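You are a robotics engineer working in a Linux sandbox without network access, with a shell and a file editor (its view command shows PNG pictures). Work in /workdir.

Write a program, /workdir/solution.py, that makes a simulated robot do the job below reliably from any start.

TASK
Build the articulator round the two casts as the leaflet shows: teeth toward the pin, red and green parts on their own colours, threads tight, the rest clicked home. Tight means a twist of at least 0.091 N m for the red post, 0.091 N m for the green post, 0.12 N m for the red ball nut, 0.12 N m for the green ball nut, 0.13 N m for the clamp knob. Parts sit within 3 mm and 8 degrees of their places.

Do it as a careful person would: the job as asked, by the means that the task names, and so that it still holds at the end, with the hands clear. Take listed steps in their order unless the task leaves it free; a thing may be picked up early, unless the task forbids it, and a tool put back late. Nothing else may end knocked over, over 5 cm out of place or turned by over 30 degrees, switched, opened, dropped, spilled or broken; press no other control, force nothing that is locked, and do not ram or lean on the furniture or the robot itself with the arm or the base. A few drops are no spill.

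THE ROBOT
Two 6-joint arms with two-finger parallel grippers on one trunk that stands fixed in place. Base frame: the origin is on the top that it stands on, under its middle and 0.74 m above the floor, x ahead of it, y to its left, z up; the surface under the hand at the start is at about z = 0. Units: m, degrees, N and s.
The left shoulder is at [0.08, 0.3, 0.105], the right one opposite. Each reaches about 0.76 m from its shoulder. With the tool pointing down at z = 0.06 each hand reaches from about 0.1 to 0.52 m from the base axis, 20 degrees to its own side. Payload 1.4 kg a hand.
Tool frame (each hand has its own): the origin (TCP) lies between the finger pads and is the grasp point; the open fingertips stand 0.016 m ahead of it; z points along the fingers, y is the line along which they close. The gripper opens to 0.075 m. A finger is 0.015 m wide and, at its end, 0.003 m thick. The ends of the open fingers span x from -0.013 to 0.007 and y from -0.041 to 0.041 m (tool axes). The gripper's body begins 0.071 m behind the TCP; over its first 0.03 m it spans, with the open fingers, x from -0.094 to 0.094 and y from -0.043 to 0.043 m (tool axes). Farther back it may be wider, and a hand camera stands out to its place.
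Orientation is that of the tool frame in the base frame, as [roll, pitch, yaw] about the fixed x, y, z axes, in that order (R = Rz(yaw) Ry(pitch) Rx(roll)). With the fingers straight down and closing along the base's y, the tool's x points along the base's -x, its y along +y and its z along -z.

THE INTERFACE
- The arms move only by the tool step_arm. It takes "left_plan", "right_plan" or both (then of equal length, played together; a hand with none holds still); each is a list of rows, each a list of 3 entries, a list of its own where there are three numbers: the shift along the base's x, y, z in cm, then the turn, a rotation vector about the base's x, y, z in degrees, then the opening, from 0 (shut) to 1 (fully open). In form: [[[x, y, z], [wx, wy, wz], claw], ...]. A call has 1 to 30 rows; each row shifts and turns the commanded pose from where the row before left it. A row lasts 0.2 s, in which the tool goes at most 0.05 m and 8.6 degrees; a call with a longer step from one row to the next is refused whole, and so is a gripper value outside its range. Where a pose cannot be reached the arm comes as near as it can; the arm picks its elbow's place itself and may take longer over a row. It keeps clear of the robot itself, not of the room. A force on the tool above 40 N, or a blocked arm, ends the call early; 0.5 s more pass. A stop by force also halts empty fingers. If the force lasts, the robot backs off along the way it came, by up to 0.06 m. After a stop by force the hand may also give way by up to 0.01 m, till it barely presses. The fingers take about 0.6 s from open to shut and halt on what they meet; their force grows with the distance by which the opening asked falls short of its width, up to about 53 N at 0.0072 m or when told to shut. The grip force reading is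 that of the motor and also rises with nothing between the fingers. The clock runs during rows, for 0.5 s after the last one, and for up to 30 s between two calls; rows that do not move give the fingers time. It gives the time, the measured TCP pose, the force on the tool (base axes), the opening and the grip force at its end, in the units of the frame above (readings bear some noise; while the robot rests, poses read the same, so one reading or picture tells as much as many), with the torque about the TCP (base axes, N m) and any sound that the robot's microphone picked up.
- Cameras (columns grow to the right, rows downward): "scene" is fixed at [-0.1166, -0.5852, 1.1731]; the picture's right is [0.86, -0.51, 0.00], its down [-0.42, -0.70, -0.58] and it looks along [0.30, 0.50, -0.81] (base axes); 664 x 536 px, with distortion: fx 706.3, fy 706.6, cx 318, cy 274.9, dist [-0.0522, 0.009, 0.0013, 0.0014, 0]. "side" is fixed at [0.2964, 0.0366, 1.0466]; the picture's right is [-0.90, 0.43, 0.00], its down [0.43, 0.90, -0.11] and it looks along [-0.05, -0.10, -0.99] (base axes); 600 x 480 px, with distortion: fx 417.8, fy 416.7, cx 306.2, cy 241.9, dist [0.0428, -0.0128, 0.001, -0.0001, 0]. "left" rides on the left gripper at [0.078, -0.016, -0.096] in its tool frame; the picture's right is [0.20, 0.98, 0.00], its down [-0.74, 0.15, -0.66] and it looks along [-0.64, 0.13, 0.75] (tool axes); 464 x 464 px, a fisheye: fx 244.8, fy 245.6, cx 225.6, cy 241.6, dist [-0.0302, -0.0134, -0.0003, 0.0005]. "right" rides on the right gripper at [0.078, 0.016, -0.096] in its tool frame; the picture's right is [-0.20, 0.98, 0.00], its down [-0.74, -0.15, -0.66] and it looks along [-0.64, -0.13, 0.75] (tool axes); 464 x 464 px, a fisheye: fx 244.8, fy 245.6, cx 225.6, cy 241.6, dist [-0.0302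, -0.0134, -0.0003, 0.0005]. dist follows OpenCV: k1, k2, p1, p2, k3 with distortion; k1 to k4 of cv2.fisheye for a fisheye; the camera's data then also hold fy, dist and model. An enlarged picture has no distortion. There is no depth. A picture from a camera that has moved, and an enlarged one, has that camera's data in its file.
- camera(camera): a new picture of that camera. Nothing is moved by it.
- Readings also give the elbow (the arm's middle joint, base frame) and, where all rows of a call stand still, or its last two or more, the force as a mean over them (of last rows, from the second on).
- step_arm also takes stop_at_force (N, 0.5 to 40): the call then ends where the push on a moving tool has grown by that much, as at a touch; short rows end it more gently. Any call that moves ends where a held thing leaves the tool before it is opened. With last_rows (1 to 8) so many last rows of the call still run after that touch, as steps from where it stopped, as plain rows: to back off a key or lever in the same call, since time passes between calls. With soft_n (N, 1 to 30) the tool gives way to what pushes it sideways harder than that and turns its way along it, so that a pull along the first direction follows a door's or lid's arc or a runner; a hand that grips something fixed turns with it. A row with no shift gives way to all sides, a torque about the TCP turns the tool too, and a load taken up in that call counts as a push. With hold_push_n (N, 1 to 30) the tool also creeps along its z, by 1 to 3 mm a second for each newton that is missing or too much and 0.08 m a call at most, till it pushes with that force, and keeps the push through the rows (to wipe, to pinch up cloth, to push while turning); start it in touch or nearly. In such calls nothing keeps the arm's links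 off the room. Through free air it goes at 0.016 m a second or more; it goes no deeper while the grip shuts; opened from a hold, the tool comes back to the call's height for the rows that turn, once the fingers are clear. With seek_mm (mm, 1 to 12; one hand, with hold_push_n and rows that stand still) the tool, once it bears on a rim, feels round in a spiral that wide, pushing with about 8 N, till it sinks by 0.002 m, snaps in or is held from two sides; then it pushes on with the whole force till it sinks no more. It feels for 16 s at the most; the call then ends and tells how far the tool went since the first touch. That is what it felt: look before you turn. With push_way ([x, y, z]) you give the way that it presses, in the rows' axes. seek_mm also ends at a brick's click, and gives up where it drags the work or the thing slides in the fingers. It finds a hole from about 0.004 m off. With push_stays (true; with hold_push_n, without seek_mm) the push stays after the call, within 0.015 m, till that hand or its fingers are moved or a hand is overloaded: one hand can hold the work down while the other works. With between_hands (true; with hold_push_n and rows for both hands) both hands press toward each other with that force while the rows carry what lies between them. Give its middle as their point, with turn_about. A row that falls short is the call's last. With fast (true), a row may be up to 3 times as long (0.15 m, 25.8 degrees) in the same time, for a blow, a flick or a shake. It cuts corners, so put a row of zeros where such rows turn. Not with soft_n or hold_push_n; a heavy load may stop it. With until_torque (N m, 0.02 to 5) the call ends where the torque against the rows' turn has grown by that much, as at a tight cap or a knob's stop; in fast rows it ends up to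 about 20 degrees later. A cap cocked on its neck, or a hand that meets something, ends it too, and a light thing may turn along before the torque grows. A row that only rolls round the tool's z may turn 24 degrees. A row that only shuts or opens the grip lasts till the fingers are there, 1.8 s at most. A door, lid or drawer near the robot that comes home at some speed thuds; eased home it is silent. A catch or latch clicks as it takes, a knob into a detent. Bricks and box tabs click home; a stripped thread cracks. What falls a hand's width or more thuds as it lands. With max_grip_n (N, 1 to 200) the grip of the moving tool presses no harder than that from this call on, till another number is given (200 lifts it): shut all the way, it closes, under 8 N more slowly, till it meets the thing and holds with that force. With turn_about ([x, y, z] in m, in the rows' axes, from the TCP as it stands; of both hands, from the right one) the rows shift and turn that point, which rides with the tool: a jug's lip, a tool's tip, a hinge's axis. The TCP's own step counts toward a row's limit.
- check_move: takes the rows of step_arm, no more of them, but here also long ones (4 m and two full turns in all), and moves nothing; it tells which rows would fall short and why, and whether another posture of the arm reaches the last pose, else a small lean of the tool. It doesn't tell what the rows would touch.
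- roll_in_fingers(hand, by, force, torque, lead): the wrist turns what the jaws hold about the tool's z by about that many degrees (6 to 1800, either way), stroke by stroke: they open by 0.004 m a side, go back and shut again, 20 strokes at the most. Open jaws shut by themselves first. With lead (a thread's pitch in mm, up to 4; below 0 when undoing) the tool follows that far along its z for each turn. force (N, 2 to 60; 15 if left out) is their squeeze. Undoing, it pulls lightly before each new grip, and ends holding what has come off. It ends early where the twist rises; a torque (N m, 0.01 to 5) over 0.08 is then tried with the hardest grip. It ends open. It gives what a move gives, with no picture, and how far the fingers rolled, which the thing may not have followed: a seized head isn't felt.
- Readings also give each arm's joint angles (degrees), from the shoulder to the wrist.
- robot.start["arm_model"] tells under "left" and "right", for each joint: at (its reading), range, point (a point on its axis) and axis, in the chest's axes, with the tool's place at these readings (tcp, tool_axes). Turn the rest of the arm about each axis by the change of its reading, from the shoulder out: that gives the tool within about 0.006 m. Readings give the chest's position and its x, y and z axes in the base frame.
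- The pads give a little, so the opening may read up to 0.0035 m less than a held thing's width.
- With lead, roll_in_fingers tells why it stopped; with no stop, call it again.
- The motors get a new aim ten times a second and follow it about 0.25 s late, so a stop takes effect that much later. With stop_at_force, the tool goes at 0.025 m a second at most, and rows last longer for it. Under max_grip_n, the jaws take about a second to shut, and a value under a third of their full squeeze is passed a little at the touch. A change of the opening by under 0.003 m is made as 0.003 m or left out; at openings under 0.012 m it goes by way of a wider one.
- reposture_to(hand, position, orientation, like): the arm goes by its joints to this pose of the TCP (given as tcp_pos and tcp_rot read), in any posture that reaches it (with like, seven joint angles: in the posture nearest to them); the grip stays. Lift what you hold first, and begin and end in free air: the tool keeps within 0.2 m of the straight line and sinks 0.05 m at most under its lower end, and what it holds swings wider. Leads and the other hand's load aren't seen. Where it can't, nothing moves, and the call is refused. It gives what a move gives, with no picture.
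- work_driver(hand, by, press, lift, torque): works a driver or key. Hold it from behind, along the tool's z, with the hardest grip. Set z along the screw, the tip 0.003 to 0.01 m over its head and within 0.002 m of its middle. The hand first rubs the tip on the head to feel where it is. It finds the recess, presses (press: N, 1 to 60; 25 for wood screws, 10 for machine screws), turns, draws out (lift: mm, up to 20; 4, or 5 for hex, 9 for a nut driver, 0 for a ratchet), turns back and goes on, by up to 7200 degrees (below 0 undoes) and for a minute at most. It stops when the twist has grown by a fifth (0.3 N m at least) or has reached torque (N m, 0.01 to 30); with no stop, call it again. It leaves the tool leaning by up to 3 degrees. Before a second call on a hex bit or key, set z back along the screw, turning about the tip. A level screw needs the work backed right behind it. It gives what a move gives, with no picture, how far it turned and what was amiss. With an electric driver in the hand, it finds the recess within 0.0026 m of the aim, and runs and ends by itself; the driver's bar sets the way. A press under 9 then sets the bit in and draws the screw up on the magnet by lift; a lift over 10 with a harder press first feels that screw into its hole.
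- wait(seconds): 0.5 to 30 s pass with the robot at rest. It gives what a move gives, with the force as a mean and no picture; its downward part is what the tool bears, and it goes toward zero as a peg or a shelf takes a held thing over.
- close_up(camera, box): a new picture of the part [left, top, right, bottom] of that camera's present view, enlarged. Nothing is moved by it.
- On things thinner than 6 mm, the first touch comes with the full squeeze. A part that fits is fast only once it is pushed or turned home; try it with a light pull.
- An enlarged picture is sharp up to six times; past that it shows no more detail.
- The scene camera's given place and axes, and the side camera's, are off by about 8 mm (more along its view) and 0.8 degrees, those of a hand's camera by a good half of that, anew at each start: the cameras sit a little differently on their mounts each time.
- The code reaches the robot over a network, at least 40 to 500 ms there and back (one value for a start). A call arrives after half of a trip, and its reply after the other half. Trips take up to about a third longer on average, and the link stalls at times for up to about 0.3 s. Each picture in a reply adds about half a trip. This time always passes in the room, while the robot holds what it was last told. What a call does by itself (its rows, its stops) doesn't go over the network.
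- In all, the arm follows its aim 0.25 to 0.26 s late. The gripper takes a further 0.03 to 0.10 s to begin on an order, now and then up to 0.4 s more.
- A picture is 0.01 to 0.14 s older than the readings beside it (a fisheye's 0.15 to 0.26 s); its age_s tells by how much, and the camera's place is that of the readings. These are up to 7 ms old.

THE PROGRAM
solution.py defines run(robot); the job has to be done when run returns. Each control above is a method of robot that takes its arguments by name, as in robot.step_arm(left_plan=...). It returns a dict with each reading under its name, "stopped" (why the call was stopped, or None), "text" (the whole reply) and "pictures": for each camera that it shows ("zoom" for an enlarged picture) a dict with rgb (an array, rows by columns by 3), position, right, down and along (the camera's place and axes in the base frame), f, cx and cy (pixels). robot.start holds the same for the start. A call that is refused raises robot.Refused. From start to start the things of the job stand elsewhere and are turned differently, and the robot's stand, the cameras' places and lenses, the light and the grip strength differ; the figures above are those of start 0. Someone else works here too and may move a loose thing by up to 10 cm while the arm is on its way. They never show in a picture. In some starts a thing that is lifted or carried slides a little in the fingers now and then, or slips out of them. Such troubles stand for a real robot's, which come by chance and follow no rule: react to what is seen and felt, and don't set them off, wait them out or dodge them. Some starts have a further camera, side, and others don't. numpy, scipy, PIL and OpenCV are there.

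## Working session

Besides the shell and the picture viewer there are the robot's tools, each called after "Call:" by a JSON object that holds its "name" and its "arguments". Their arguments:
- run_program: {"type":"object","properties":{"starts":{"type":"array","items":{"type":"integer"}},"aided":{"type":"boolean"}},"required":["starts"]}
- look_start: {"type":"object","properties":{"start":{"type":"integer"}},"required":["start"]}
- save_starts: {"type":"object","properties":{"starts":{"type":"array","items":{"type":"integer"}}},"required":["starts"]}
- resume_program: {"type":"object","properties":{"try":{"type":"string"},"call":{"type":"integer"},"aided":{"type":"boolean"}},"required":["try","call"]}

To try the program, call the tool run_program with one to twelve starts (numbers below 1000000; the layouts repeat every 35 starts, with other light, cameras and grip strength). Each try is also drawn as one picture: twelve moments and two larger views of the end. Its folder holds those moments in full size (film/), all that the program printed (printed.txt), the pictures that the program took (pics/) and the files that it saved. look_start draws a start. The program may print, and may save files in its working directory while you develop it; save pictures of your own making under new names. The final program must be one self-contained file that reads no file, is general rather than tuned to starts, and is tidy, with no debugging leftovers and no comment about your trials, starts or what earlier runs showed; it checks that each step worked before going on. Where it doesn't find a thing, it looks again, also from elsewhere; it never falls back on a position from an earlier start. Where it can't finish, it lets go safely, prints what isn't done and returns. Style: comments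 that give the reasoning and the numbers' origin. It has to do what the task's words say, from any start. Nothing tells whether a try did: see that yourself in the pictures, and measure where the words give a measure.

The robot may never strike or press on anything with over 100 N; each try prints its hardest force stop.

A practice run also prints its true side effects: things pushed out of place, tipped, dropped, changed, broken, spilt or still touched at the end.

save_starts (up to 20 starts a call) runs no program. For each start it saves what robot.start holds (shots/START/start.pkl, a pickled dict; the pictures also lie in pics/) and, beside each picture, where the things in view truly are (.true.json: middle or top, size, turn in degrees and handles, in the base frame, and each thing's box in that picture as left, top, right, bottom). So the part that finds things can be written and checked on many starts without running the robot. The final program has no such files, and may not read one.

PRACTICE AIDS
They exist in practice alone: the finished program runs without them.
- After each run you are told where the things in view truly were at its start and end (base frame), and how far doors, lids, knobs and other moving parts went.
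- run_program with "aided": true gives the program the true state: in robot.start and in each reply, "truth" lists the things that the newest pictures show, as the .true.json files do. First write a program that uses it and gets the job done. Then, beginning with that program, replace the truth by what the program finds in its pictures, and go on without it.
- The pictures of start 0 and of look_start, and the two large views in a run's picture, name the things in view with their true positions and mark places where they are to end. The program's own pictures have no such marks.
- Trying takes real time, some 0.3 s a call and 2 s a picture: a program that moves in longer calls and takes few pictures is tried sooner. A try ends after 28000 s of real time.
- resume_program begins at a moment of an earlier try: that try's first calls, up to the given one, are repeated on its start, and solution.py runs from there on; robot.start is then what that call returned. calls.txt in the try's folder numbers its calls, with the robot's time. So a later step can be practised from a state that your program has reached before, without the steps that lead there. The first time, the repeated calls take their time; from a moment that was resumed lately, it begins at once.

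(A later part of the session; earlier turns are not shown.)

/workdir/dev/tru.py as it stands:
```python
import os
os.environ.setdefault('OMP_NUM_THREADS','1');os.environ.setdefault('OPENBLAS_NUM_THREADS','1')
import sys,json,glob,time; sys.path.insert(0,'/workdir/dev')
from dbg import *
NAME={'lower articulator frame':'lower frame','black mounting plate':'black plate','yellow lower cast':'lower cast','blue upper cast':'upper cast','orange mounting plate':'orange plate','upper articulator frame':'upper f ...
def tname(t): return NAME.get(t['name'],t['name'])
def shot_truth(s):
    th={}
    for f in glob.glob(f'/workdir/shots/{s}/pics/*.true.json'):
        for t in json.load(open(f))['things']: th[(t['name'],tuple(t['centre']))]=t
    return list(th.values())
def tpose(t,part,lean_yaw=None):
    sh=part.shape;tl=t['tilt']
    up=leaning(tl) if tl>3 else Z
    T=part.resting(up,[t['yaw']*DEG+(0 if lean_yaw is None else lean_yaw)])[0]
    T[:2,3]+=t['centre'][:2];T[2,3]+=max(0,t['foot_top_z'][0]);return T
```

```bash
cd /workdir && cat src/64_bench.py src/66_plan.py
```

```text
# ======================================================================================
# The bench: all that is known of the parts, kept up to date by looking.
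# ======================================================================================

LIKELY, SURE = 0.33, 0.5                                # true parts score 0.5 to 0.85, look-alikes under 0.4
FOUND = 0.36                                            # the share of its edges that shows a part to be there
TILE = 0.12                                             # half the side of a square that one picture covers
TILES = [np.array([x, y, 0]) for x in (0.045, 0.215, 0.385, 0.53) for y in np.linspace(-0.595, 0.595, 8)]
CAP = 0.02                                              # clearances beyond this are of no interest


def square_around(half):
    return at_height(square_of(1)[[0, 2, 6, 8]] * half, 0)


class Bench:
    def __init__(self, robot):
        self.robot, self.belief, self.room = robot, Belief(), Room()
        self.arms = [Arm(robot, self.belief, side) for side in SIDES]
        self.fixed = [Camera(robot, self.belief, name) for name in robot.start["pictures"] if name not in SIDES]
        self.parts = kit()
        self.frame, self.rack = self.parts[0], Part("rack", rack(), WOOD, (0, 0, 0))
        # Big parts are sought first, since they calibrate the camera and carry or hide small ones.
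        self.things = sorted(self.parts + [self.rack], key=lambda part: (part.small, -part.shape.radius))

    def located(self, but=()):
        return [part for part in self.things if part.score >= LIKELY and part not in but]

    def missing(self):
        return [part for part in self.things if part.score < SURE and not part.home]

    def bodies(self, but=()):
        return self.located(but) + [body for arm in self.arms for body in arm.fingers]

    def assembly(self, but=()):
        return [part for part in self.parts if part.home and part not in but]

    def blockers(self, camera):
        """The spheres of the robot that may stand in a camera's way. Fingers have shapes of their own."""
        return np.vstack([STAND_SPHERES, PLATE_SPHERES] + [
            placed(arm.wrist.T, PALM_SPHERES) if camera is arm.camera else arm.spheres(arm.wrist.q) for arm in self.arms])

    def look(self, camera, points, margin=0.0):
        view = camera.look(points, margin)
        if view is not None:
            view.blockers = self.blockers(camera)
        return view

    def glimpse(self, camera):
        rgb = self.robot.camera(camera=camera.name)["pictures"][camera.name]["rgb"]
        self.room.glimpse(camera, rgb, np.vstack([self.blockers(camera)] + [
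            placed(arm.wrist.T, finger_spheres(arm.width)) for arm in self.arms]))

    def observe(self, view, group, least=FOUND, **options):
        """Fits a group of bodies to a view, and believes the result if enough of their edges is found.
        Returns the share found, or None where too little of them is in view to tell."""
        found, count = fit(self.belief, view, group, self.bodies(), **options).sum(0)
        share = found / max(count, 1) * (self.belief.surprise() < 5)
        if count >= 14 and share >= least:
            self.belief.accept()
        else:
            self.belief.reject()
        return share if count >= 14 else None

    def admit(self, view, part, T, score):
        """Takes a pose for a part that was found in a view, and forgets any other."""
        for twin in self.located([part]):
            if twin.name == part.name and np.linalg.norm(twin.T[:3, 3] - T[:3, 3]) < 0.02:
                return
        part.parent, part.value, part.score = None, T, score
        self.belief.add(part, free_spread(T, 0.1, 2 * MM if part.small else 0.5 * MM))
        self.observe(view, [part], least=0.1, reach=5, slide=False)

    def recheck(self, view):
        """Fits the parts that a view should show, and doubts the loose ones that it does not."""
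        shown = [part for part in self.located() if part.parent in (None, self.frame) and
                 view.shows(view.project(apply(part.T, part.shape.hull))).mean() > (0.9 if part.small else 0.5)]
        # All together they place the camera more surely than any one of them does.
        sure = [part for part in shown if part.score >= SURE or part.home]
        if sure and (self.observe(view, sure, least=0.5, rounds=2) or 1) < 0.5 and len(sure) > 2:
            self.doubt_camera(view.camera)
            self.observe(view, sure, least=0.5, rounds=2)
        for part in shown:
            if not part.home:
                self.belief.loosen(part, [1.5 * MM, 1.5 * MM, 0, 0, 0, 1 * DEG])
                share = self.observe(view, [part])
                if share is not None:
                    part.score += 0.4 * (share * colour_match(view, part, self.bodies([part])) - part.score)

    def doubt_camera(self, camera):
        """For when pictures disagree with what was believed: a wrong fit may have misled the filter."""
        if camera.parent is None:
            self.belief.loosen(camera, np.repeat([4 * MM, 0.4 * DEG], 3))
        else:
            self.belief.loosen(camera.parent, 0.5 * Wrist.SPREAD)

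    def search(self, view, centre, parts, thorough=False):
        """Looks for parts in the square round a point of the bench."""
        above = from_above(view, centre, TILE)
        for part in parts:
            grey = part.colour in (WHITE, STEEL)
            alike = [other for other in self.located([part]) if other.score >= SURE and not thorough
                     and (grey or part.colour in other.shape.colours)]
            free = above.valid & ~silhouette(above.project, alike, above.valid.shape, 3)
            poses = suggestions(above, part, part.rests if thorough else part.rests[:part.usual], free)
            for T in itertools.islice(poses, 10 if thorough else 5):
                T = self.lifted_clear(view, part, T)
                score, T = trial(view, part, T, self.bodies([part]))
                if score > max(part.score + 0.03, LIKELY):
                    self.admit(view, part, T, score)
                if part.score > 0.62:
                    break

    def lifted_clear(self, view, part, T):
        """A small part that seems to lie within a big one really lies on it, nearer to the eye."""
        middle = apply(T, part.shape.middle)
        slant = (view.T[:3, 3] - middle) / (view.T[2, 3] - middle[2])
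        carriers = [other for other in self.located([part]) if not other.small]
        for rise in (0.016, 0.013, 0.010, 0.008) if part.small else ():
            level = self.level_under(middle + slant * rise, carriers, rise + 0.003)
            if abs(level - rise) < 1.4 * MM:
                return slid_to(view, part, T, level)
        return T

    @staticmethod
    def level_under(point, bodies, height):
        """The height of the first surface that lies under a point, from that height down."""
        return max(0.0, height - first_hit(bodies, np.r_[point[:2], height], -Z[None])[0][0])

    def allow_for_nudge(self, part):
        """Whatever stands loose may have been pushed a little since it was last seen."""
        self.belief.loosen(part, [3 * MM, 3 * MM, 0, 0, 0, 2 * DEG])

    def rest_on_support(self, part):
        """A part that seems to end just above or below a surface rests on it."""
        corners = apply(part.T, part.shape.hull)
        lowest = corners[corners[:, 2].argmin()]
        gap = self.level_under(lowest, self.located([part]), lowest[2] + 4 * MM) - lowest[2]
        if abs(gap) < 3.5 * MM:
            self.belief.state(part, lowest, Z, gap, 0.5 * MM)

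    def settle(self, part, height):
        """From now on a part belongs to the articulator, at that height over its seat."""
        part.parent, part.value, part.home = self.frame, shifted(part.seat, Z * height), True
        self.belief.add(part, [0.3 * MM, 0.3 * MM, 0.5 * MM + height / 3, 0.3 * DEG, 0.3 * DEG, 0.5 * DEG])

    def clearance(self, spheres, but=()):
        """The least distance from each list of spheres to the bench and all on it, up to CAP."""
        flat = spheres.reshape(-1, 4)
        points, radii = flat[:, :3], flat[:, 3]
        gaps = np.minimum(self.room.distance(points) - radii, CAP)
        for body in self.located(but):
            T, shape = body.T, body.shape
            near = np.flatnonzero(((points - apply(T, shape.middle)) ** 2).sum(1) < (shape.radius + radii + CAP) ** 2)
            local = apply(inv(T), points[near])
            outside = np.linalg.norm(np.maximum(np.maximum(shape.low - local, local - shape.high), 0), axis=1)
            close = outside < radii[near] + CAP
            near = near[close]
            if len(near):
                gaps[near] = np.minimum(gaps[near], np.maximum(shape.distance(local[close]), outside[close] - 1e-9) - radii[near])
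        return gaps.reshape(spheres.shape[:-1]).min(-1)

    def arm_clearance(self, arm, q, but=()):
        """The same for the hand and links of an arm in a stack of postures, and from the robot too."""
        hand, links = placed(forward(arm.side, q), hand_spheres(arm.side)), link_spheres(arm.side, q)
        outer = np.concatenate([hand, links[:, 4:]], 1)
        own = (np.linalg.norm(hand[:, :, None, :3] - links[:, None, 2:10, :3], axis=3)
               - hand[:, :, None, 3] - links[:, None, 2:10, 3]).min((1, 2))
        return np.min([self.clearance(outer, but), own, gap_between(outer, self.robot_besides(arm))], 0)

    def robot_besides(self, arm):
        """One arm works at a time, while the other is parked."""
        return np.vstack([STAND_SPHERES, PLATE_SPHERES] + [
            other.spheres(other.parking) for other in self.arms if other is not arm])

    def moving_clearance(self, arm, q):
        """As arm_clearance(), with the fingers and what they carry."""
        ends = finger_spheres(max(arm.width, arm.opening))
        if arm.load is not None:
            ends = np.vstack([ends, placed(arm.load.value, arm.load.shape.spheres)])
        ends = placed(forward(arm.side, q), ends)
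        return np.min([self.arm_clearance(arm, q, [arm.load]), self.clearance(ends, [arm.load]),
                       gap_between(ends, self.robot_besides(arm))], 0)


# ======================================================================================
# Planning: which hand takes a part and how, where it is set down if it has to change hands or be
# turned over, and which way the arm goes. Prices are in units of "somewhat awkward".
# ======================================================================================

FINGER_PLAY = 5 * MM                                    # between an open finger and the part
SWEEP_PLAY = 5 * MM                                     # more opening, for swinging back round a part
DRAW = 0.035                                            # straight up, this frees the guide pin from its sleeve
SHORT = 4 * MM                                          # the last aiming is done this far above a touch
REGRIP = 4.0                                            # the price of setting a part down on the way

Move = namedtuple("Move", "arm take width place final")  # take: the grip; place: the part's pose after it


def opening_for(width):
    return np.minimum(width + 2 * FINGER_PLAY, FULL_OPENING)


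def spun(part, T):
    """The poses that look the same as T. The first of a round part has its y level."""
    first = math.atan2(T[2, 1], T[2, 0]) if part.spins == ROUND else 0.0
    return T @ pose(rotation=rot(np.outer(first + np.arange(part.spins) * 2 * math.pi / part.spins, Z)))


def tool_prices(bench, arm, part, places, grips, widths, lift, exact=True):
    """The price of each of the grips on a part that has the pose of the same number; the hand must
    also be able to rise by lift. Unless exact, nothing but the bench top counts as in the way."""
    tools = places @ grips
    prices = np.full(len(tools), np.inf)
    keep = np.flatnonzero(tools[:, 2, 2] < -0.25)
    q = inverse(arm.side, tools[keep])
    room = np.minimum(arm.room(q), arm.room(inverse(arm.side, shifted(tools[keep], Z * lift))))
    keep, q, room = (array[room > 2 * DEG] for array in (keep, q, room))
    local = finger_spheres(opening_for(widths[keep]))
    fingers, hand = placed(tools[keep], local), placed(tools[keep], hand_spheres(arm.side))
    low, bulk = ((spheres[..., 2] - spheres[..., 3]).min(-1) for spheres in (fingers, hand))
    fine = (low > 0.8 * MM) & (bulk > 3 * MM)
    keep, q, room, local, fingers, bulk = (array[fine] for array in (keep, q, room, local, fingers, bulk))
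    if not len(keep):
        return prices
    tilt = np.arccos(-tools[keep, 2, 2].clip(-1, 1))
    reach = np.linalg.norm((tools[keep, :3, 3] - ARM_BASE[arm.side])[:, :2], axis=1)
    price = (tilt / (45 * DEG)) ** 2 + 2 * ramp(room, 12 * DEG, 2 * DEG) ** 2 + (np.abs(reach - 0.3) / 0.2) ** 2
    price += 0.3 * (q[:, 4] / (45 * DEG)) ** 2
    if exact:
        touch = bench.clearance(fingers, [part])
        beside = np.min([bench.clearance(fingers + (0, 0, rise, 0), [part]) for rise in (0.005, 0.02, 0.04)], 0)
        own = apply(grips[keep], local[..., :3])
        own = (part.shape.distance(own.reshape(-1, 3)).reshape(own.shape[:2]) - local[..., 3]).min(1)
        bulk = bench.arm_clearance(arm, q, [part])
        price += 3 * ramp(beside, 6 * MM, 0) ** 2
        price[(np.minimum(touch, beside) < 0.6 * MM) | (own < FINGER_PLAY - 1.5 * MM) | (bulk < 3 * MM)] = np.inf
    prices[keep] = price + 3 * ramp(bulk, CAP, 0) ** 2
    return prices


def grip_prices(bench, part, T, lift, wanted=None, exact=True):
    """For each arm and each grip on a part at T: the price, and the pose like T that it is had at."""
    places, grips = spun(part, T), part.grips
    prices = np.full((len(bench.arms), len(places), len(grips.pose)), np.inf)
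    for number, arm in enumerate(bench.arms):
        asked = np.ones(prices.shape[1:], bool) if wanted is None else np.tile(wanted[number], (len(places), 1))
        # The pads must close on the part's sides at about the same height.
        asked &= np.abs(places[:, 2, :3] @ grips.pose[:, :3, 1].T) < (0.2 if part.spins == ROUND else 0.75)
        spin, grip = np.nonzero(asked)
        if len(spin) and np.linalg.norm(T[:2, 3] - ARM_BASE[arm.side][:2]) < 0.75:
            prices[number, spin, grip] = tool_prices(bench, arm, part, places[spin], grips.pose[grip],
                                                     grips.width[grip], lift, exact)
    return prices.min(1), places[prices.argmin(1)]


def free_places(bench, part):
    """Poses in which a part can be set down on bare bench, each with the price of its being cramped."""
    room = bench.room
    taken = (room.heights > 0) | silhouette(lambda points: room.cells(points)[:, ::-1], bench.located([part]),
                                            room.shape, 0)
    free = cv2.distanceTransform((~taken).astype(np.uint8), cv2.DIST_L2, 5) * room.CELL

    def free_at(points):
        cells = room.cells(points).round().astype(int).clip(0, np.subtract(room.shape, 1))
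        return free[cells[..., 0], cells[..., 1]]
    spots = at_height(np.mgrid[0.08:0.45:0.012, -0.55:0.55:0.012].reshape(2, -1).T, 0)
    worth = np.minimum(free_at(spots), part.shape.radius + 0.035) - 0.06 * np.hypot(spots[:, 0] - 0.24, spots[:, 1])
    places = []
    for _ in range(7):
        spot = spots[worth.argmax()]
        worth[np.linalg.norm(spots - spot, axis=1) < 0.07] = -1
        for up, price in part.layings:
            turns = 1 if abs(up[2]) > 0.999 and part.spins == ROUND else 8
            for T in shifted(part.resting(up, np.arange(turns) * 2 * math.pi / turns), spot):
                gap = free_at(apply(T, part.shape.spheres[:, :3])).min()
                if gap > 0.012:
                    places.append((T, price + 2 * ramp(gap, 0.035, 0.012)))
    return places


def plan_move(bench, part, seat, penalty=0.0):
    """The first move of the cheapest way to bring a part to its seat, or without a seat just out of the
    way; None if there is none. The penalty is added to the price of each arm's grips."""
    grips = part.grips
    start, start_poses = grip_prices(bench, part, part.T, DRAW)
    start = start + grips.price + penalty

    def move(total, poses, final):
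        arm, grip = np.unravel_index(total.argmin(), total.shape)
        return Move(bench.arms[arm], inv(part.T) @ start_poses[arm, grip] @ grips.pose[grip], grips.width[grip],
                    poses[arm, grip] @ grips.pose[grip], final)
    if np.isinf(start.min()):
        return None
    goal = np.full(start.shape, np.inf)
    if seat is not None:
        goal, goal_poses = grip_prices(bench, part, seat, part.travel + SHORT)
        direct = start + goal
        if direct.min() <= start.min() + (goal + grips.price).min() + REGRIP:
            return move(direct, goal_poses, True) if np.isfinite(direct.min()) else None
    # Each free place is first priced roughly, and exactly once it comes out as the best first stop.
    places = free_places(bench, part)
    stops = np.array([grip_prices(bench, part, T, DRAW, exact=False)[0] + price for T, price in places])
    exact = {}
    while len(places):
        ahead, onward = goal, np.zeros(len(places))
        for _ in range(3 if seat is not None else 0):
            onward = (stops + ahead + grips.price).min((1, 2)) + REGRIP
            ahead = np.minimum(goal, (stops + onward[:, None, None]).min(0))
        totals = (start + stops).min((1, 2)) + onward
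        best = totals.argmin()
        if totals[best] >= (start + goal).min():
            break
        if best in exact:
            return move(start + stops[best], exact[best], False)
        T, price = places[best]
        prices, exact[best] = grip_prices(bench, part, T, DRAW)
        stops[best] = prices + price
    return move(start + goal, goal_poses, True) if np.isfinite((start + goal).min()) else None


def drawn_up(q, lean, wrist):
    """The same bearing with the forearm rising a little, so that the hand is 0.2 m or more up."""
    return np.array([q[0], lean * DEG, (69 - lean) * DEG, wrist * DEG, 0, q[5]])


def plan_route(bench, arm, goal):
    """A joint path to the goal that keeps clear of everything, by way of drawn-up postures if need be."""
    start = arm.wrist.q
    routes = [(start, goal)]
    for lean, wrist in itertools.product((-30, -10, 15), (80, 45)):
        first, last = drawn_up(start, lean, wrist), drawn_up(goal, lean, wrist)
        routes += [(start, (first + last) / 2, goal), (start, first, goal), (start, last, goal), (start, first, last, goal)]
    for rise in (0.04, 0.09):
        first, last = (inverse_leaning(arm.side, shifted(forward(arm.side, q), Z * rise)) for q in (start, goal))
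        if arm.room(np.array([first, last])).min() > 0:
            middle = drawn_up((start + goal) / 2, -10, 60)
            routes += [(start, first, last, goal), (start, first, middle, last, goal), (start, last, goal),
                       (start, first, goal)]
    best, least = None, -np.inf
    for stations in sorted(routes, key=lambda route: np.linalg.norm(np.diff(route, axis=0), axis=1).sum()):
        path = joint_line(*stations)
        gaps = bench.moving_clearance(arm, path)
        # The ends are as close to things as they are; from there the gap has to widen.
        tips = forward(arm.side, path)[:, :3, 3]
        due = [gaps[end] - 3 * MM + 0.15 * np.linalg.norm(tips - tips[end], axis=1) for end in (0, -1)]
        spare = (gaps - np.minimum(np.minimum(*due), CAP - 2 * MM)).min()
        if spare >= 0:
            return path
        if spare > least and gaps.min() > min(gaps[0], gaps[-1], 6 * MM) - 2 * MM:
            best, least = path, spare
    if best is None:
        raise Setback("there is no free way for the arm")
    return best


def plan_strokes(bench, part):
    """The arm, width and tool poses of the longest sweep that turns a seated part clockwise."""
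    grips, best = part.grips, None
    upright = np.flatnonzero(grips.pose[:, 2, 2] < -math.cos(16 * DEG))
    places = part.T @ pose(rotation=rot(np.outer(-np.arange(72) * 5 * DEG, Z)))
    for arm, grip in itertools.product(bench.arms, upright):
        many = np.tile(grips.pose[grip], (72, 1, 1))
        prices = tool_prices(bench, arm, part, places, many, np.full(72, grips.width[grip] + SWEEP_PLAY), 2 * MM)
        first = np.argmax(prices)                       # joint 6 cannot make a whole turn, so there is a gap
        runs, count = ndimage.label(np.roll(prices, -first) < 4.5)
        for number in range(1, count + 1):
            spins = (np.flatnonzero(runs == number) + first) % 72
            spins = spins[max(0, len(spins) - 41) // 2:][:41]
            worth = len(spins) / 12 - prices[spins].mean() - grips.price[grip] - 12 * (1 + grips.pose[grip, 2, 2]) ** 0.5
            if len(spins) > 5 and (best is None or worth > best[0]):
                best = worth, arm, grips.width[grip], places[spins] @ grips.pose[grip]
    if best is None:
        raise Setback("no hand can turn the " + part.name)
    return best[1:]
```

```bash
cd /workdir && cat src/70_hands.py src/80_job.py dev/har.py
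```

```text
# ======================================================================================
# Handling parts. Every touch is aimed by a picture that shows the hand and the part together.
# ======================================================================================

STANDOFF = 0.035                                        # from where a part or a seat is first looked at
CLICK_FORCE = 30                                        # the task's push fits take up to about 25 N


def twin_near(part, T, like):
    """Of the poses that look the same as T, the one that is nearest to another."""
    turn, step = yaw_of(inv(T) @ like), 2 * math.pi / part.spins
    return T @ pose(rotation=rot(Z * (turn if part.spins == ROUND else round(turn / step) * step)))


def seat_of(part):
    return part.on.T @ inv(part.on.seat) @ part.seat


class Hands:
    def __init__(self, bench):
        self.bench, self.belief = bench, bench.belief

    def check_load(self, arm):
        """The pads give by 3.5 mm at most, so a narrower grip than that has lost the part."""
        if arm.load is not None and arm.width < arm.held_width - 4.5 * MM:
            raise Setback(f"the {arm.load.name} is not in the fingers")

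    def go(self, arm, path, **options):
        done = arm.follow(path, **options)
        self.check_load(arm)
        if not done:
            raise Setback("the arm was stopped")

    def rise(self, arm, height):
        self.go(arm, arm.line_to(shifted(arm.wrist.T, Z * height)), speed=0.012)

    def park(self, arm):
        if np.abs(arm.wrist.q - arm.parking).max() > 6 * DEG:
            self.go(arm, plan_route(self.bench, arm, arm.parking))

    def travel(self, arm, q):
        for other in self.bench.arms:
            if other is not arm:
                self.park(other)
        if not arm.room(q) > -2 * DEG:
            raise Setback("the arm does not reach")
        self.go(arm, plan_route(self.bench, arm, q))

    def above(self, arm, part, T):
        """The posture straight above a tool pose in which the fingertips are clear of a part."""
        height = apply(part.T, part.shape.hull)[:, 2].max() + 0.012 - apply(T, TIP)[2]
        return inverse_leaning(arm.side, shifted(T, Z * max(height, STANDOFF)))

    def see(self, camera, groups, points, margin=0.012):
        """Fits each group to a new picture of the points. Tells for each whether it was found."""
        view = self.bench.look(camera, points, margin)
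        shares = [view and self.bench.observe(view, group) for group in groups]
        return [share and share >= FOUND for share in shares]

    def see_part(self, arm, part):
        points = apply(part.T, part.shape.hull)
        doubt = math.sqrt(np.trace(self.belief.doubt(part, arm.camera)[:3, :3]))
        return self.see(arm.camera, [[part]], points, 0.008 + 2 * doubt)[0]

    def see_seat(self, camera, part):
        """Looks at a part and at the articulator round its seat."""
        seat = seat_of(part)[:3, 3]
        points = np.vstack([apply(part.T, part.shape.hull).clip(seat - 0.07, seat + 0.07), seat + square_around(0.03)])
        return self.see(camera, [[part], self.bench.assembly([part])], points)

    def close_in(self, arm, goal, point, watch, tolerance, radius):
        """Stops just above the tool pose goal(), and sets the wrist so that joint 2 alone will bring a
        point (tool axes) and all within a radius of it there. Returns the angle for joint 2."""
        self.go(arm, arm.line_to(shifted(goal(), Z * SHORT)), speed=0.008)
        for tries_left in range(4, -1, -1):
            watch()
            here, there = apply(arm.wrist.T, point), apply(goal(), point)
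            turns = arm.fine_turns(here, there - here, difference(goal(), arm.wrist.T)[5])
            wrist = turns * (0, 0, 0, 1, 1, 1)
            step = arm.point_jacobian(here) @ wrist
            if not tries_left or np.linalg.norm(step[:3]) + abs(step[5]) * radius < tolerance:
                break
            if np.linalg.norm(step[:3]) > 5 * MM or here[2] + step[2] - there[2] < 1 * MM:
                self.go(arm, arm.line_to(shifted(goal(), Z * (SHORT + 1 * MM))), speed=0.008)
            else:
                arm.creep(wrist)
        return turns[1]

    def approach(self, move, part):
        """Goes above a part and looks at it. Tells whether the move that was planned still suits."""
        arm, before = move.arm, part.T
        arm.opening = float(opening_for(move.width))
        self.travel(arm, self.above(arm, part, part.T @ move.take))
        self.bench.allow_for_nudge(part)
        if not self.see_part(arm, part):
            part.score = 0.0
            raise Setback(f"the {part.name} is not where it was")
        self.bench.rest_on_support(part)
        step = difference(part.T @ move.take, before @ move.take)
        return np.linalg.norm(step[:3]) < 6 * MM and np.linalg.norm(step[3:]) < 7 * DEG

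    def pick(self, move, part):
        arm = move.arm
        arm.sink(self.close_in(arm, lambda: part.T @ move.take, TIP, lambda: self.see_part(arm, part), 0.8 * MM, 0.01))
        self.grasp(arm, part, move.width)
        self.rise(arm, DRAW + 5 * MM)
        if not self.see_part(arm, part):
            self.belief.loosen(part, np.repeat([4 * MM, 10 * DEG], 3))
            if not self.see_part(arm, part):
                raise Setback(f"the {part.name} cannot be made out in the fingers")

    def grasp(self, arm, part, width):
        arm.set_grip(0, max_grip_n=200)
        arm.load, arm.held_width = part, width
        self.belief.hand_over(part, arm.wrist)
        # Closing centres the part and squares it to the pads; it hardly moves it along them.
        self.belief.loosen(part, [1 * MM, 3 * MM, 0.7 * MM, 2 * DEG, 1.5 * DEG, 2 * DEG])
        self.check_load(arm)
        if arm.width > width + 3 * MM:
            raise Setback(f"the fingers have not closed on the {part.name}")
        site = apply(part.T, part.shape.middle * (0, 0, 1) if part.spins == ROUND else part.shape.middle)
        if part.spins == ROUND:
            line = arm.wrist.T[:3, 1]
            self.belief.state(part, site, line, (arm.wrist.T[:3, 3] - site) @ line, 0.7 * MM, arm.wrist)

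    def let_go(self, arm, parent=None):
        part, arm.load = arm.load, None
        arm.set_grip(opening_for(arm.held_width))
        self.belief.hand_over(part, parent)
        self.belief.loosen(part, np.repeat([1.5 * MM, 2 * DEG], 3))

    def withdraw(self, arm, part):
        height = apply(part.T, part.shape.hull)[:, 2].max() + 0.012 - apply(arm.wrist.T, TIP)[2]
        self.rise(arm, max(height, 0.03))

    def see_load(self, arm):
        """A carried part may have slid, mostly along the pads and round the line of closing."""
        self.belief.loosen(arm.load, [2 * MM, 0.2 * MM, 2 * MM, 0.5 * DEG, 4 * DEG, 0.5 * DEG])
        if not self.see_part(arm, arm.load):
            self.belief.loosen(arm.load, [6 * MM, 1 * MM, 6 * MM, 2 * DEG, 15 * DEG, 2 * DEG])
            if not self.see_part(arm, arm.load):
                raise Setback(f"the {arm.load.name} cannot be made out in the fingers")

    def set_down(self, move, part):
        arm, place = move.arm, move.place @ inv(move.take)
        self.travel(arm, inverse_leaning(arm.side, shifted(move.place, Z * STANDOFF)))
        self.see_load(arm)
        goal = twin_near(part, place, part.T) @ inv(part.value)
        self.go(arm, arm.line_to(shifted(goal, Z * SHORT)), speed=0.008)
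        corners = apply(part.T, part.shape.hull)
        tips = placed(arm.wrist.T, finger_spheres(arm.width))
        drop = min(corners[:, 2].min(), (tips[:, 2] - tips[:, 3]).min()) + 1 * MM
        arm.sink(-drop / arm.point_jacobian(corners.mean(0))[2, 1])
        arm.relax()
        self.let_go(arm)
        self.withdraw(arm, part)
        self.belief.loosen(part, np.repeat([4 * MM, 5 * DEG], 3))
        if not self.see_part(arm, part):
            part.score = 0.0
            raise Setback(f"the {part.name} has not stayed where it was put")
        self.bench.rest_on_support(part)

    def height_over_seat(self, arm, part):
        """By a picture, since under a load the readings are further off than otherwise."""
        self.belief.loosen(arm.wrist, np.r_[np.zeros(6), 2 * Wrist.PLAY, np.zeros(3)])
        self.belief.loosen(part, np.repeat([0.7 * MM, 1 * DEG], 3))
        self.see_seat(arm.camera, part)
        return part.T[2, 3] - seat_of(part)[2, 3]

    def mate(self, move, part):
        """Brings a held part down over its pegs, as far as it goes without force."""
        arm = move.arm

        def goal(height):
            return shifted(twin_near(part, seat_of(part), move.place @ part.value), Z * height) @ inv(part.value)

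        def watch():
            self.see_seat(arm.camera, part)
        self.travel(arm, inverse_leaning(arm.side, goal(part.travel + 0.025)))
        self.see_load(arm)
        self.bench.allow_for_nudge(self.bench.frame)
        if not self.see_seat(arm.camera, part)[1]:
            raise Setback("the articulator is not where it was")
        self.go(arm, arm.line_to(goal(part.travel + 0.012)), speed=0.008)
        for camera in [arm.camera] + self.bench.fixed:
            self.see_seat(camera, part)
        for stage in part.stages:
            entry = min(stage - part.thread, 7 * MM)
            for miss in ((0, 0), (1.3, 0), (-1.3, 0), (0, 1.3), (0, -1.3)):
                offset = np.r_[miss, 0] * MM
                angle = self.close_in(arm, lambda: shifted(goal(stage), offset), part.value[:3, 3], watch, 0.3 * MM,
                                      0.0 if part.spins == ROUND else 0.7 * part.shape.radius)
                foot = part.T[:3, 3]
                arm.sink(angle - entry / arm.point_jacobian(foot)[2, 1], arm.bias_for(foot, -3 * Z))
                self.check_load(arm)
                if self.height_over_seat(arm, part) < stage - 2 * MM:
                    break
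                self.rise(arm, 0.01)
            else:
                raise Setback(f"the {part.name} does not go on")
        if part.stages[-1] - part.thread > 10 * MM:
            self.go(arm, arm.line_to(goal(part.thread)), speed=0.004)

    def press(self, arm, point, force):
        """Pushes straight down at a point of the hand, and eases off again. Tells whether it clicked."""
        clicks, start = arm.clicks, arm.wrist.reading
        bias = arm.bias_for(point, -force * Z) + LAG * np.eye(6)[1]
        arm.send([start + bias * share for share in np.minimum(np.arange(1, 11) / 8, 1)])
        lead = inverse(arm.side, arm.aim) - arm.wrist.reading
        arm.send([arm.wrist.reading + lead * share for share in (0.7, 0.4, 0.1, -0.1)])
        arm.relax()
        return arm.clicks > clicks

    def tighten(self, part):
        """Screws a part down in strokes, till the wrist feels it come tight."""
        arm, width, tools = plan_strokes(self.bench, part)
        sweep, opening = inv(part.T) @ tools, float(opening_for(width + SWEEP_PLAY))
        arm.opening = opening

        def watch():
            self.belief.loosen(part, [0, 0, 0.5 * MM, 0, 0, 0])
            self.belief.loosen(self.bench.frame, [0.5 * MM, 0.5 * MM, 0, 0, 0, 0.5 * DEG])
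            self.see_seat(arm.camera, part)

        def upright():
            return pose(part.T[:3, 3], place[:3, :3])
        place = part.T
        self.travel(arm, self.above(arm, part, tools[0]))
        watch()
        for stroke in range(16):
            arm.sink(self.close_in(arm, lambda: upright() @ sweep[0], TIP, watch, 0.6 * MM, 0.0))
            arm.set_grip(0, max_grip_n=0.25 / (0.46 * width))
            if abs(arm.width - width) > 4 * MM:
                raise Setback(f"the fingers have missed the {part.name}")
            held = inv(upright()) @ arm.wrist.T
            turns = -np.arange(len(sweep)) * 5 * DEG
            path = inverse(arm.side, upright() @ pose(np.outer(turns / (2 * math.pi), Z * MM), rot(np.outer(turns, Z))) @ held)
            path = path[arm.room(path) > -1 * DEG]
            done = arm.follow(path, bias=arm.bias_for(part.T[:3, 3], -4 * Z), until_torque=0.2)
            tight = not done or -arm.torque[2] > 0.33 or arm.torque[2] > 0.33
            arm.relax()
            arm.set_grip(opening)
            if tight:
                break
            back = inverse(arm.side, shifted(upright() @ sweep[::-1], Z * SHORT))
            self.go(arm, back[np.abs(back[:, 5] - arm.wrist.q[5]).argmin():], speed=0.12, fast=True)
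        else:
            raise Setback(f"the {part.name} does not come tight")
        self.withdraw(arm, part)
        return arm


# ======================================================================================
# The job.
# ======================================================================================

def vantage(arm, point):
    """A posture high over the bench, from which the hand's camera looks down at a point."""
    way = point - ARM_BASE[arm.side]
    return drawn_up((math.atan2(way[1], way[0]), 0, 0, 0, 0, 0), np.interp(np.hypot(*way[:2]), (0.2, 0.45), (-32, 15)), 83)


class Job(Hands):
    def look_over(self, camera, tile, thorough=False):
        view = self.bench.look(camera, np.vstack([tile + square_around(TILE - 0.01), tile + 0.1 * Z]))
        if view is not None:
            self.bench.recheck(view)
            self.bench.search(view, tile, self.bench.missing(), thorough)

    def survey(self):
        bench = self.bench
        for arm in bench.arms:
            tips = [(FINGER_FRONT * MM, way * (arm.width / 2 + out), z) for way in (-1, 1)
                    for out, z in ((0, 0.016), (0.016, -0.035))]
            self.see(arm.camera, [arm.fingers], apply(arm.wrist.T, tips))
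            self.go(arm, joint_line(arm.wrist.q, drawn_up(arm.wrist.q, 15, 83), arm.parking))
        tiles = sorted(TILES, key=lambda tile: np.hypot(1.5 * (tile[0] - 0.3), tile[1]))
        for camera in bench.fixed[::-1]:
            bench.glimpse(camera)
            for tile in tiles:
                if camera.sees(tile):
                    self.look_over(camera, tile)
        for arm in bench.arms:
            own = [tile for tile in TILES if tile[1] * ARM_BASE[arm.side][1] > 0
                   and np.linalg.norm((tile - ARM_BASE[arm.side])[:2]) > 0.12]
            for tile in sorted(own, key=lambda tile: -vantage(arm, tile)[0] * ARM_BASE[arm.side][1]):
                self.go(arm, joint_line(arm.wrist.q, vantage(arm, tile)))
                self.look_over(arm.camera, tile)
                bench.glimpse(arm.camera)
            self.go(arm, joint_line(arm.wrist.q, arm.parking))
        bench.room.carve(bench.located())
        bench.frame.home = True

    def fetch(self, part):
        """Picks a part up so that it can be put on its seat, setting it down on the way where it must."""
        for _ in range(8):
            move = plan_move(self.bench, part, seat_of(part))
            if move is None:
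                raise Setback(f"no hand can take the {part.name}")
            if self.approach(move, part):
                self.pick(move, part)
                if move.final:
                    return move
                self.set_down(move, part)
        raise Setback(f"the {part.name} cannot be brought into a hold that suits")

    def install(self, part):
        move = self.fetch(part)
        arm = move.arm
        self.mate(move, part)
        self.press(arm, part.T[:3, 3], 8 if part.thread else CLICK_FORCE)
        self.let_go(arm, self.bench.frame)
        self.withdraw(arm, part)
        self.see_seat(arm.camera, part)
        if part.thread:
            self.bench.settle(part, part.thread)
            arm = self.tighten(part)
            self.see_seat(arm.camera, part)
        self.bench.settle(part, 0.0)
from tru import *
import zlib,traceback,functools
G=dict(robot=None,calls=0,clock=0,n=0,log=None,truth={},depth=0,pics=True)
def log(*a):
    G['log'].write('%6.1f %s%s\n'%(G['clock'],' '*G['depth'],' '.join(str(x) for x in a)));G['log'].flush()
def f1(v): return '['+' '.join('%.1f'%x for x in np.ravel(v))+']'
class Proxy:
    def __getstate__(s): return {}
    def __setstate__(s,d): pass
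    def __getattr__(s,n):
        if n.startswith('__'): raise AttributeError(n)
        a=getattr(G['robot'],n)
        if n in('start','Refused'): return a
        def call(**k):
            G['calls']+=1;r=a(**k)
            G['clock']=r.get('clock',G['clock']) or G['clock']
            if 'truth' in r: G['last_truth']=r['truth']
            if n not in('close_up','camera'):
              for l in r['text'].split('\n'):
                if l.strip() and not any(l.startswith(x) for x in('clock','left_','right_','chest')) and 'joints allow' not in l: log('>>',l[:300])
            return r
        return call
def true_all():
    out={}
    for c in('scene','side','left','right'):
        if c in G['robot'].start['pictures'] or G.get('resumed'):
            try: r=Proxy().camera(camera=c)
            except Exception: continue
            for t in r.get('truth',[]): out[(t['name'],tuple(np.round(t['centre'],2)))]=t
            if G.get('quick',True) and c=='side': break
    return list(out.values())
def true_rel(name):
    if not G['aided']: return
    th=true_all();F=[t for t in th if tname(t)=='lower frame']
    if not F: return
    F=F[0];sh=G['job'].bench.frame.shape;T=pose(F['centre'],rot(Z*F['yaw']*DEG))@pose(-sh.middle);T[2,3]=0
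    for t in th:
        if tname(t)==name: log('TRUE',name,'rel',f1(apply(inv(T),t['centre'])/MM),'yaw %.0f tilt %.0f'%(wrapped((t['yaw']-F['yaw'])*DEG)/DEG,t['tilt']),'z',f1(np.array(t['foot_top_z'])/MM),'frame',f1(np.array(F['centre'][:2])/MM),F['yaw'])
def wrap(cls,name,before=None,after=None):
    f=getattr(cls,name)
    @functools.wraps(f)
    def g(*a,**k):
        if before:
            m=before(*a,**k)
            if m is not None: log(name,m)
        G['depth']+=1
        try: r=f(*a,**k)
        finally: G['depth']-=1
        if after:
            m=after(r,*a,**k)
            if m is not None: log(name,'=',m)
        return r
    setattr(cls,name,g)
def nm(b): return getattr(b,'name','finger')
def st(a): return 'p%s F%s Mz%.2f w%.1f'%(f1(a.wrist.T[:3,3]/MM),f1(a.force),a.torque[2],a.width/MM)
def install_logging():
    obs=Bench.observe
    def observe(s,view,group,*a,**k):
        B=[b.T for b in group];C=view.T;rej=s.belief.reject;acc=s.belief.accept;info={}
        def note(ok):
            info['su']=s.belief.surprise();info['d']=difference(inv(view.T)@group[0].T,inv(C)@B[0]);info['ok']=ok
            if G['pics'] and (G.get('phase')!='survey'):
                G['n']+=1;cv2.imwrite('ov/%04d.jpg'%G['n'],overlay(view,group,s.bodies(),1,'%d %s %s'%(G['n'],nm(group[0]),'' if ok else 'REJ')),[1,88])
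        s.belief.reject=lambda:(note(False),rej());s.belief.accept=lambda:(note(True),acc())
        try: r=obs(s,view,group,*a,**k)
        finally: del s.belief.reject,s.belief.accept
        if G.get('phase')!='survey': log('see#%d'%G['n'],view.camera.name[:2],nm(group[0]),'-' if r is None else '%.2f'%r,'su%.1f'%info['su'],'d%s %.1f'%(f1(C[:3,:3]@info['d'][:3]/MM),np.linalg.norm(info['d'][3:])/DEG),'' if info['ok'] else 'REJ')
        return r
    Bench.observe=observe
    wrap(Bench,'admit',before=lambda s,v,p,T,sc:'%s %s %.2f at %s'%(v.camera.name,p.name,sc,f1(apply(T,p.shape.middle)/MM)))
    pm=core.plan_move
    def plan_move(b,p,*a,**k):
        t=time.process_time();m=pm(b,p,*a,**k)
        log('plan',p.name,'NONE' if m is None else '%s final=%s tilt %.0f>%.0f take%s q%s>%s'%(m.arm.side,m.final,angle_between((p.T@m.take)[:3,2],-Z)/DEG,angle_between(m.place[:3,2],-Z)/DEG,f1(apply(m.take,TIP)/MM),(inverse(m.arm.side,p.T@m.take)/DEG).round().astype(int),(inverse(m.arm.side,m.place)/DEG).round().astype(int)),'%.1fs'%(time.process_time()-t));return m
    core.plan_move=plan_move
    wrap(Hands,'travel',after=lambda r,s,a,q:'%s %s'%(a.side,st(a)))
    wrap(Hands,'close_in',after=lambda r,s,a,goal,pt,*x:'J2 %.2f rest %s tilt %.1f %s'%(r/DEG,f1((apply(goal(),pt)-apply(a.wrist.T,pt)-a.point_jacobian(apply(a.wrist.T,pt))[:3,1]*r)/MM),np.linalg.norm(difference(goal(),a.wrist.T)[3:5])/DEG,st(a)))
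    wrap(Arm,'creep',after=lambda r,a,t:f1(t[3:]/DEG))
    wrap(Arm,'sink',after=lambda r,a,*x,**k:st(a))
    wrap(Hands,'grasp',after=lambda r,s,a,p,w:st(a))
    wrap(Hands,'height_over_seat',after=lambda r,s,a,p:(true_rel(p.name),'%.1f off %s'%(r/MM,f1((p.T[:2,3]-seat_of(p)[:2,3])/MM)))[1])
    wrap(Hands,'press',after=lambda r,s,a,*x,**k:'%s %s'%(r,st(a)))
    for n in('pick','set_down','mate'): wrap(Hands,n,before=lambda s,m,p:p.name)
    wrap(Hands,'tighten',before=lambda s,p:(true_rel(p.name),p.name)[1])
    wrap(Bench,'settle',before=lambda s,p,h:(true_rel(p.name),'%s seen %s tilt %.1f'%(p.name,f1((inv(s.frame.T)@p.T)[:3,3]/MM),angle_between(p.T[:3,2],Z)/DEG))[1])
    wrap(Arm,'follow',after=lambda r,a,*x,**k:st(a) if 'until_torque' in k or not r else None)
    wrap(Arm,'send',after=lambda r,a,aims,**k:st(a) if G.get('verbose') or sys._getframe(2).f_code.co_name=='press' else None)
def checkpoint(job,tag):
    g,job.bench.room.glimpses=job.bench.room.glimpses,[]
    open('ck_%s.pkl'%tag,'wb').write(zlib.compress(pickle.dumps((job,G['calls'],G['n'])),1));job.bench.room.glimpses=g
    log('CHECKPOINT',tag,'call',G['calls'],'cpu %.0f'%time.process_time())
def check_survey(job,fix):
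    B=job.bench;th=G['start_truth'] if G['aided'] else []
    if G['aided']:
        seen={(t['name'],tuple(np.round(t['centre'],2))):t for t in th+true_all()};th=list(seen.values())
    F=[t for t in th if tname(t)=='lower frame'];off=apply(B.frame.T,B.frame.shape.middle)-F[0]['centre'] if F and B.frame.score>0 else np.zeros(3)
    o=[]
    for p in B.things:
        c=[t for t in th if tname(t)==p.name];m=apply(p.T,p.shape.middle) if p.score>0 else np.full(3,9.)
        d=min([np.linalg.norm((m-off-t['centre'])[:2]) for t in c]) if c else -1e-3
        o.append('%s %.2f%s'%(p.name,p.score,' WRONG' if d>.02 else ''))
    log('SURVEY off',f1(off/MM),'; '.join(o))
def begin(robot,resume=None):
    G.update(robot=robot,log=open('log.txt','w'),aided='truth' in robot.start,start_truth=robot.start.get('truth'));os.makedirs('ov',exist_ok=True);install_logging()
    if resume:
        job,G['calls'],G['n']=pickle.loads(zlib.decompress(open(resume,'rb').read()));G['resumed']=True
    else:
        job=Job(Bench(Proxy()));G['phase']='survey';G['job']=job;job.survey();G['phase']=None;check_survey(job,True)
    G['job']=job;return job
def run_parts(job,upto=99):
    for k,p in enumerate(job.bench.parts[:upto]):
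        if p.home: continue
        checkpoint(job,'%02d'%k);log('=====',p.name)
        try: job.install(p)
        except Exception:
            log('FAIL',traceback.format_exc());print('FAIL',p.name,traceback.format_exc()[-300:]);break
    log('END cpu %.0f'%time.process_time())
```

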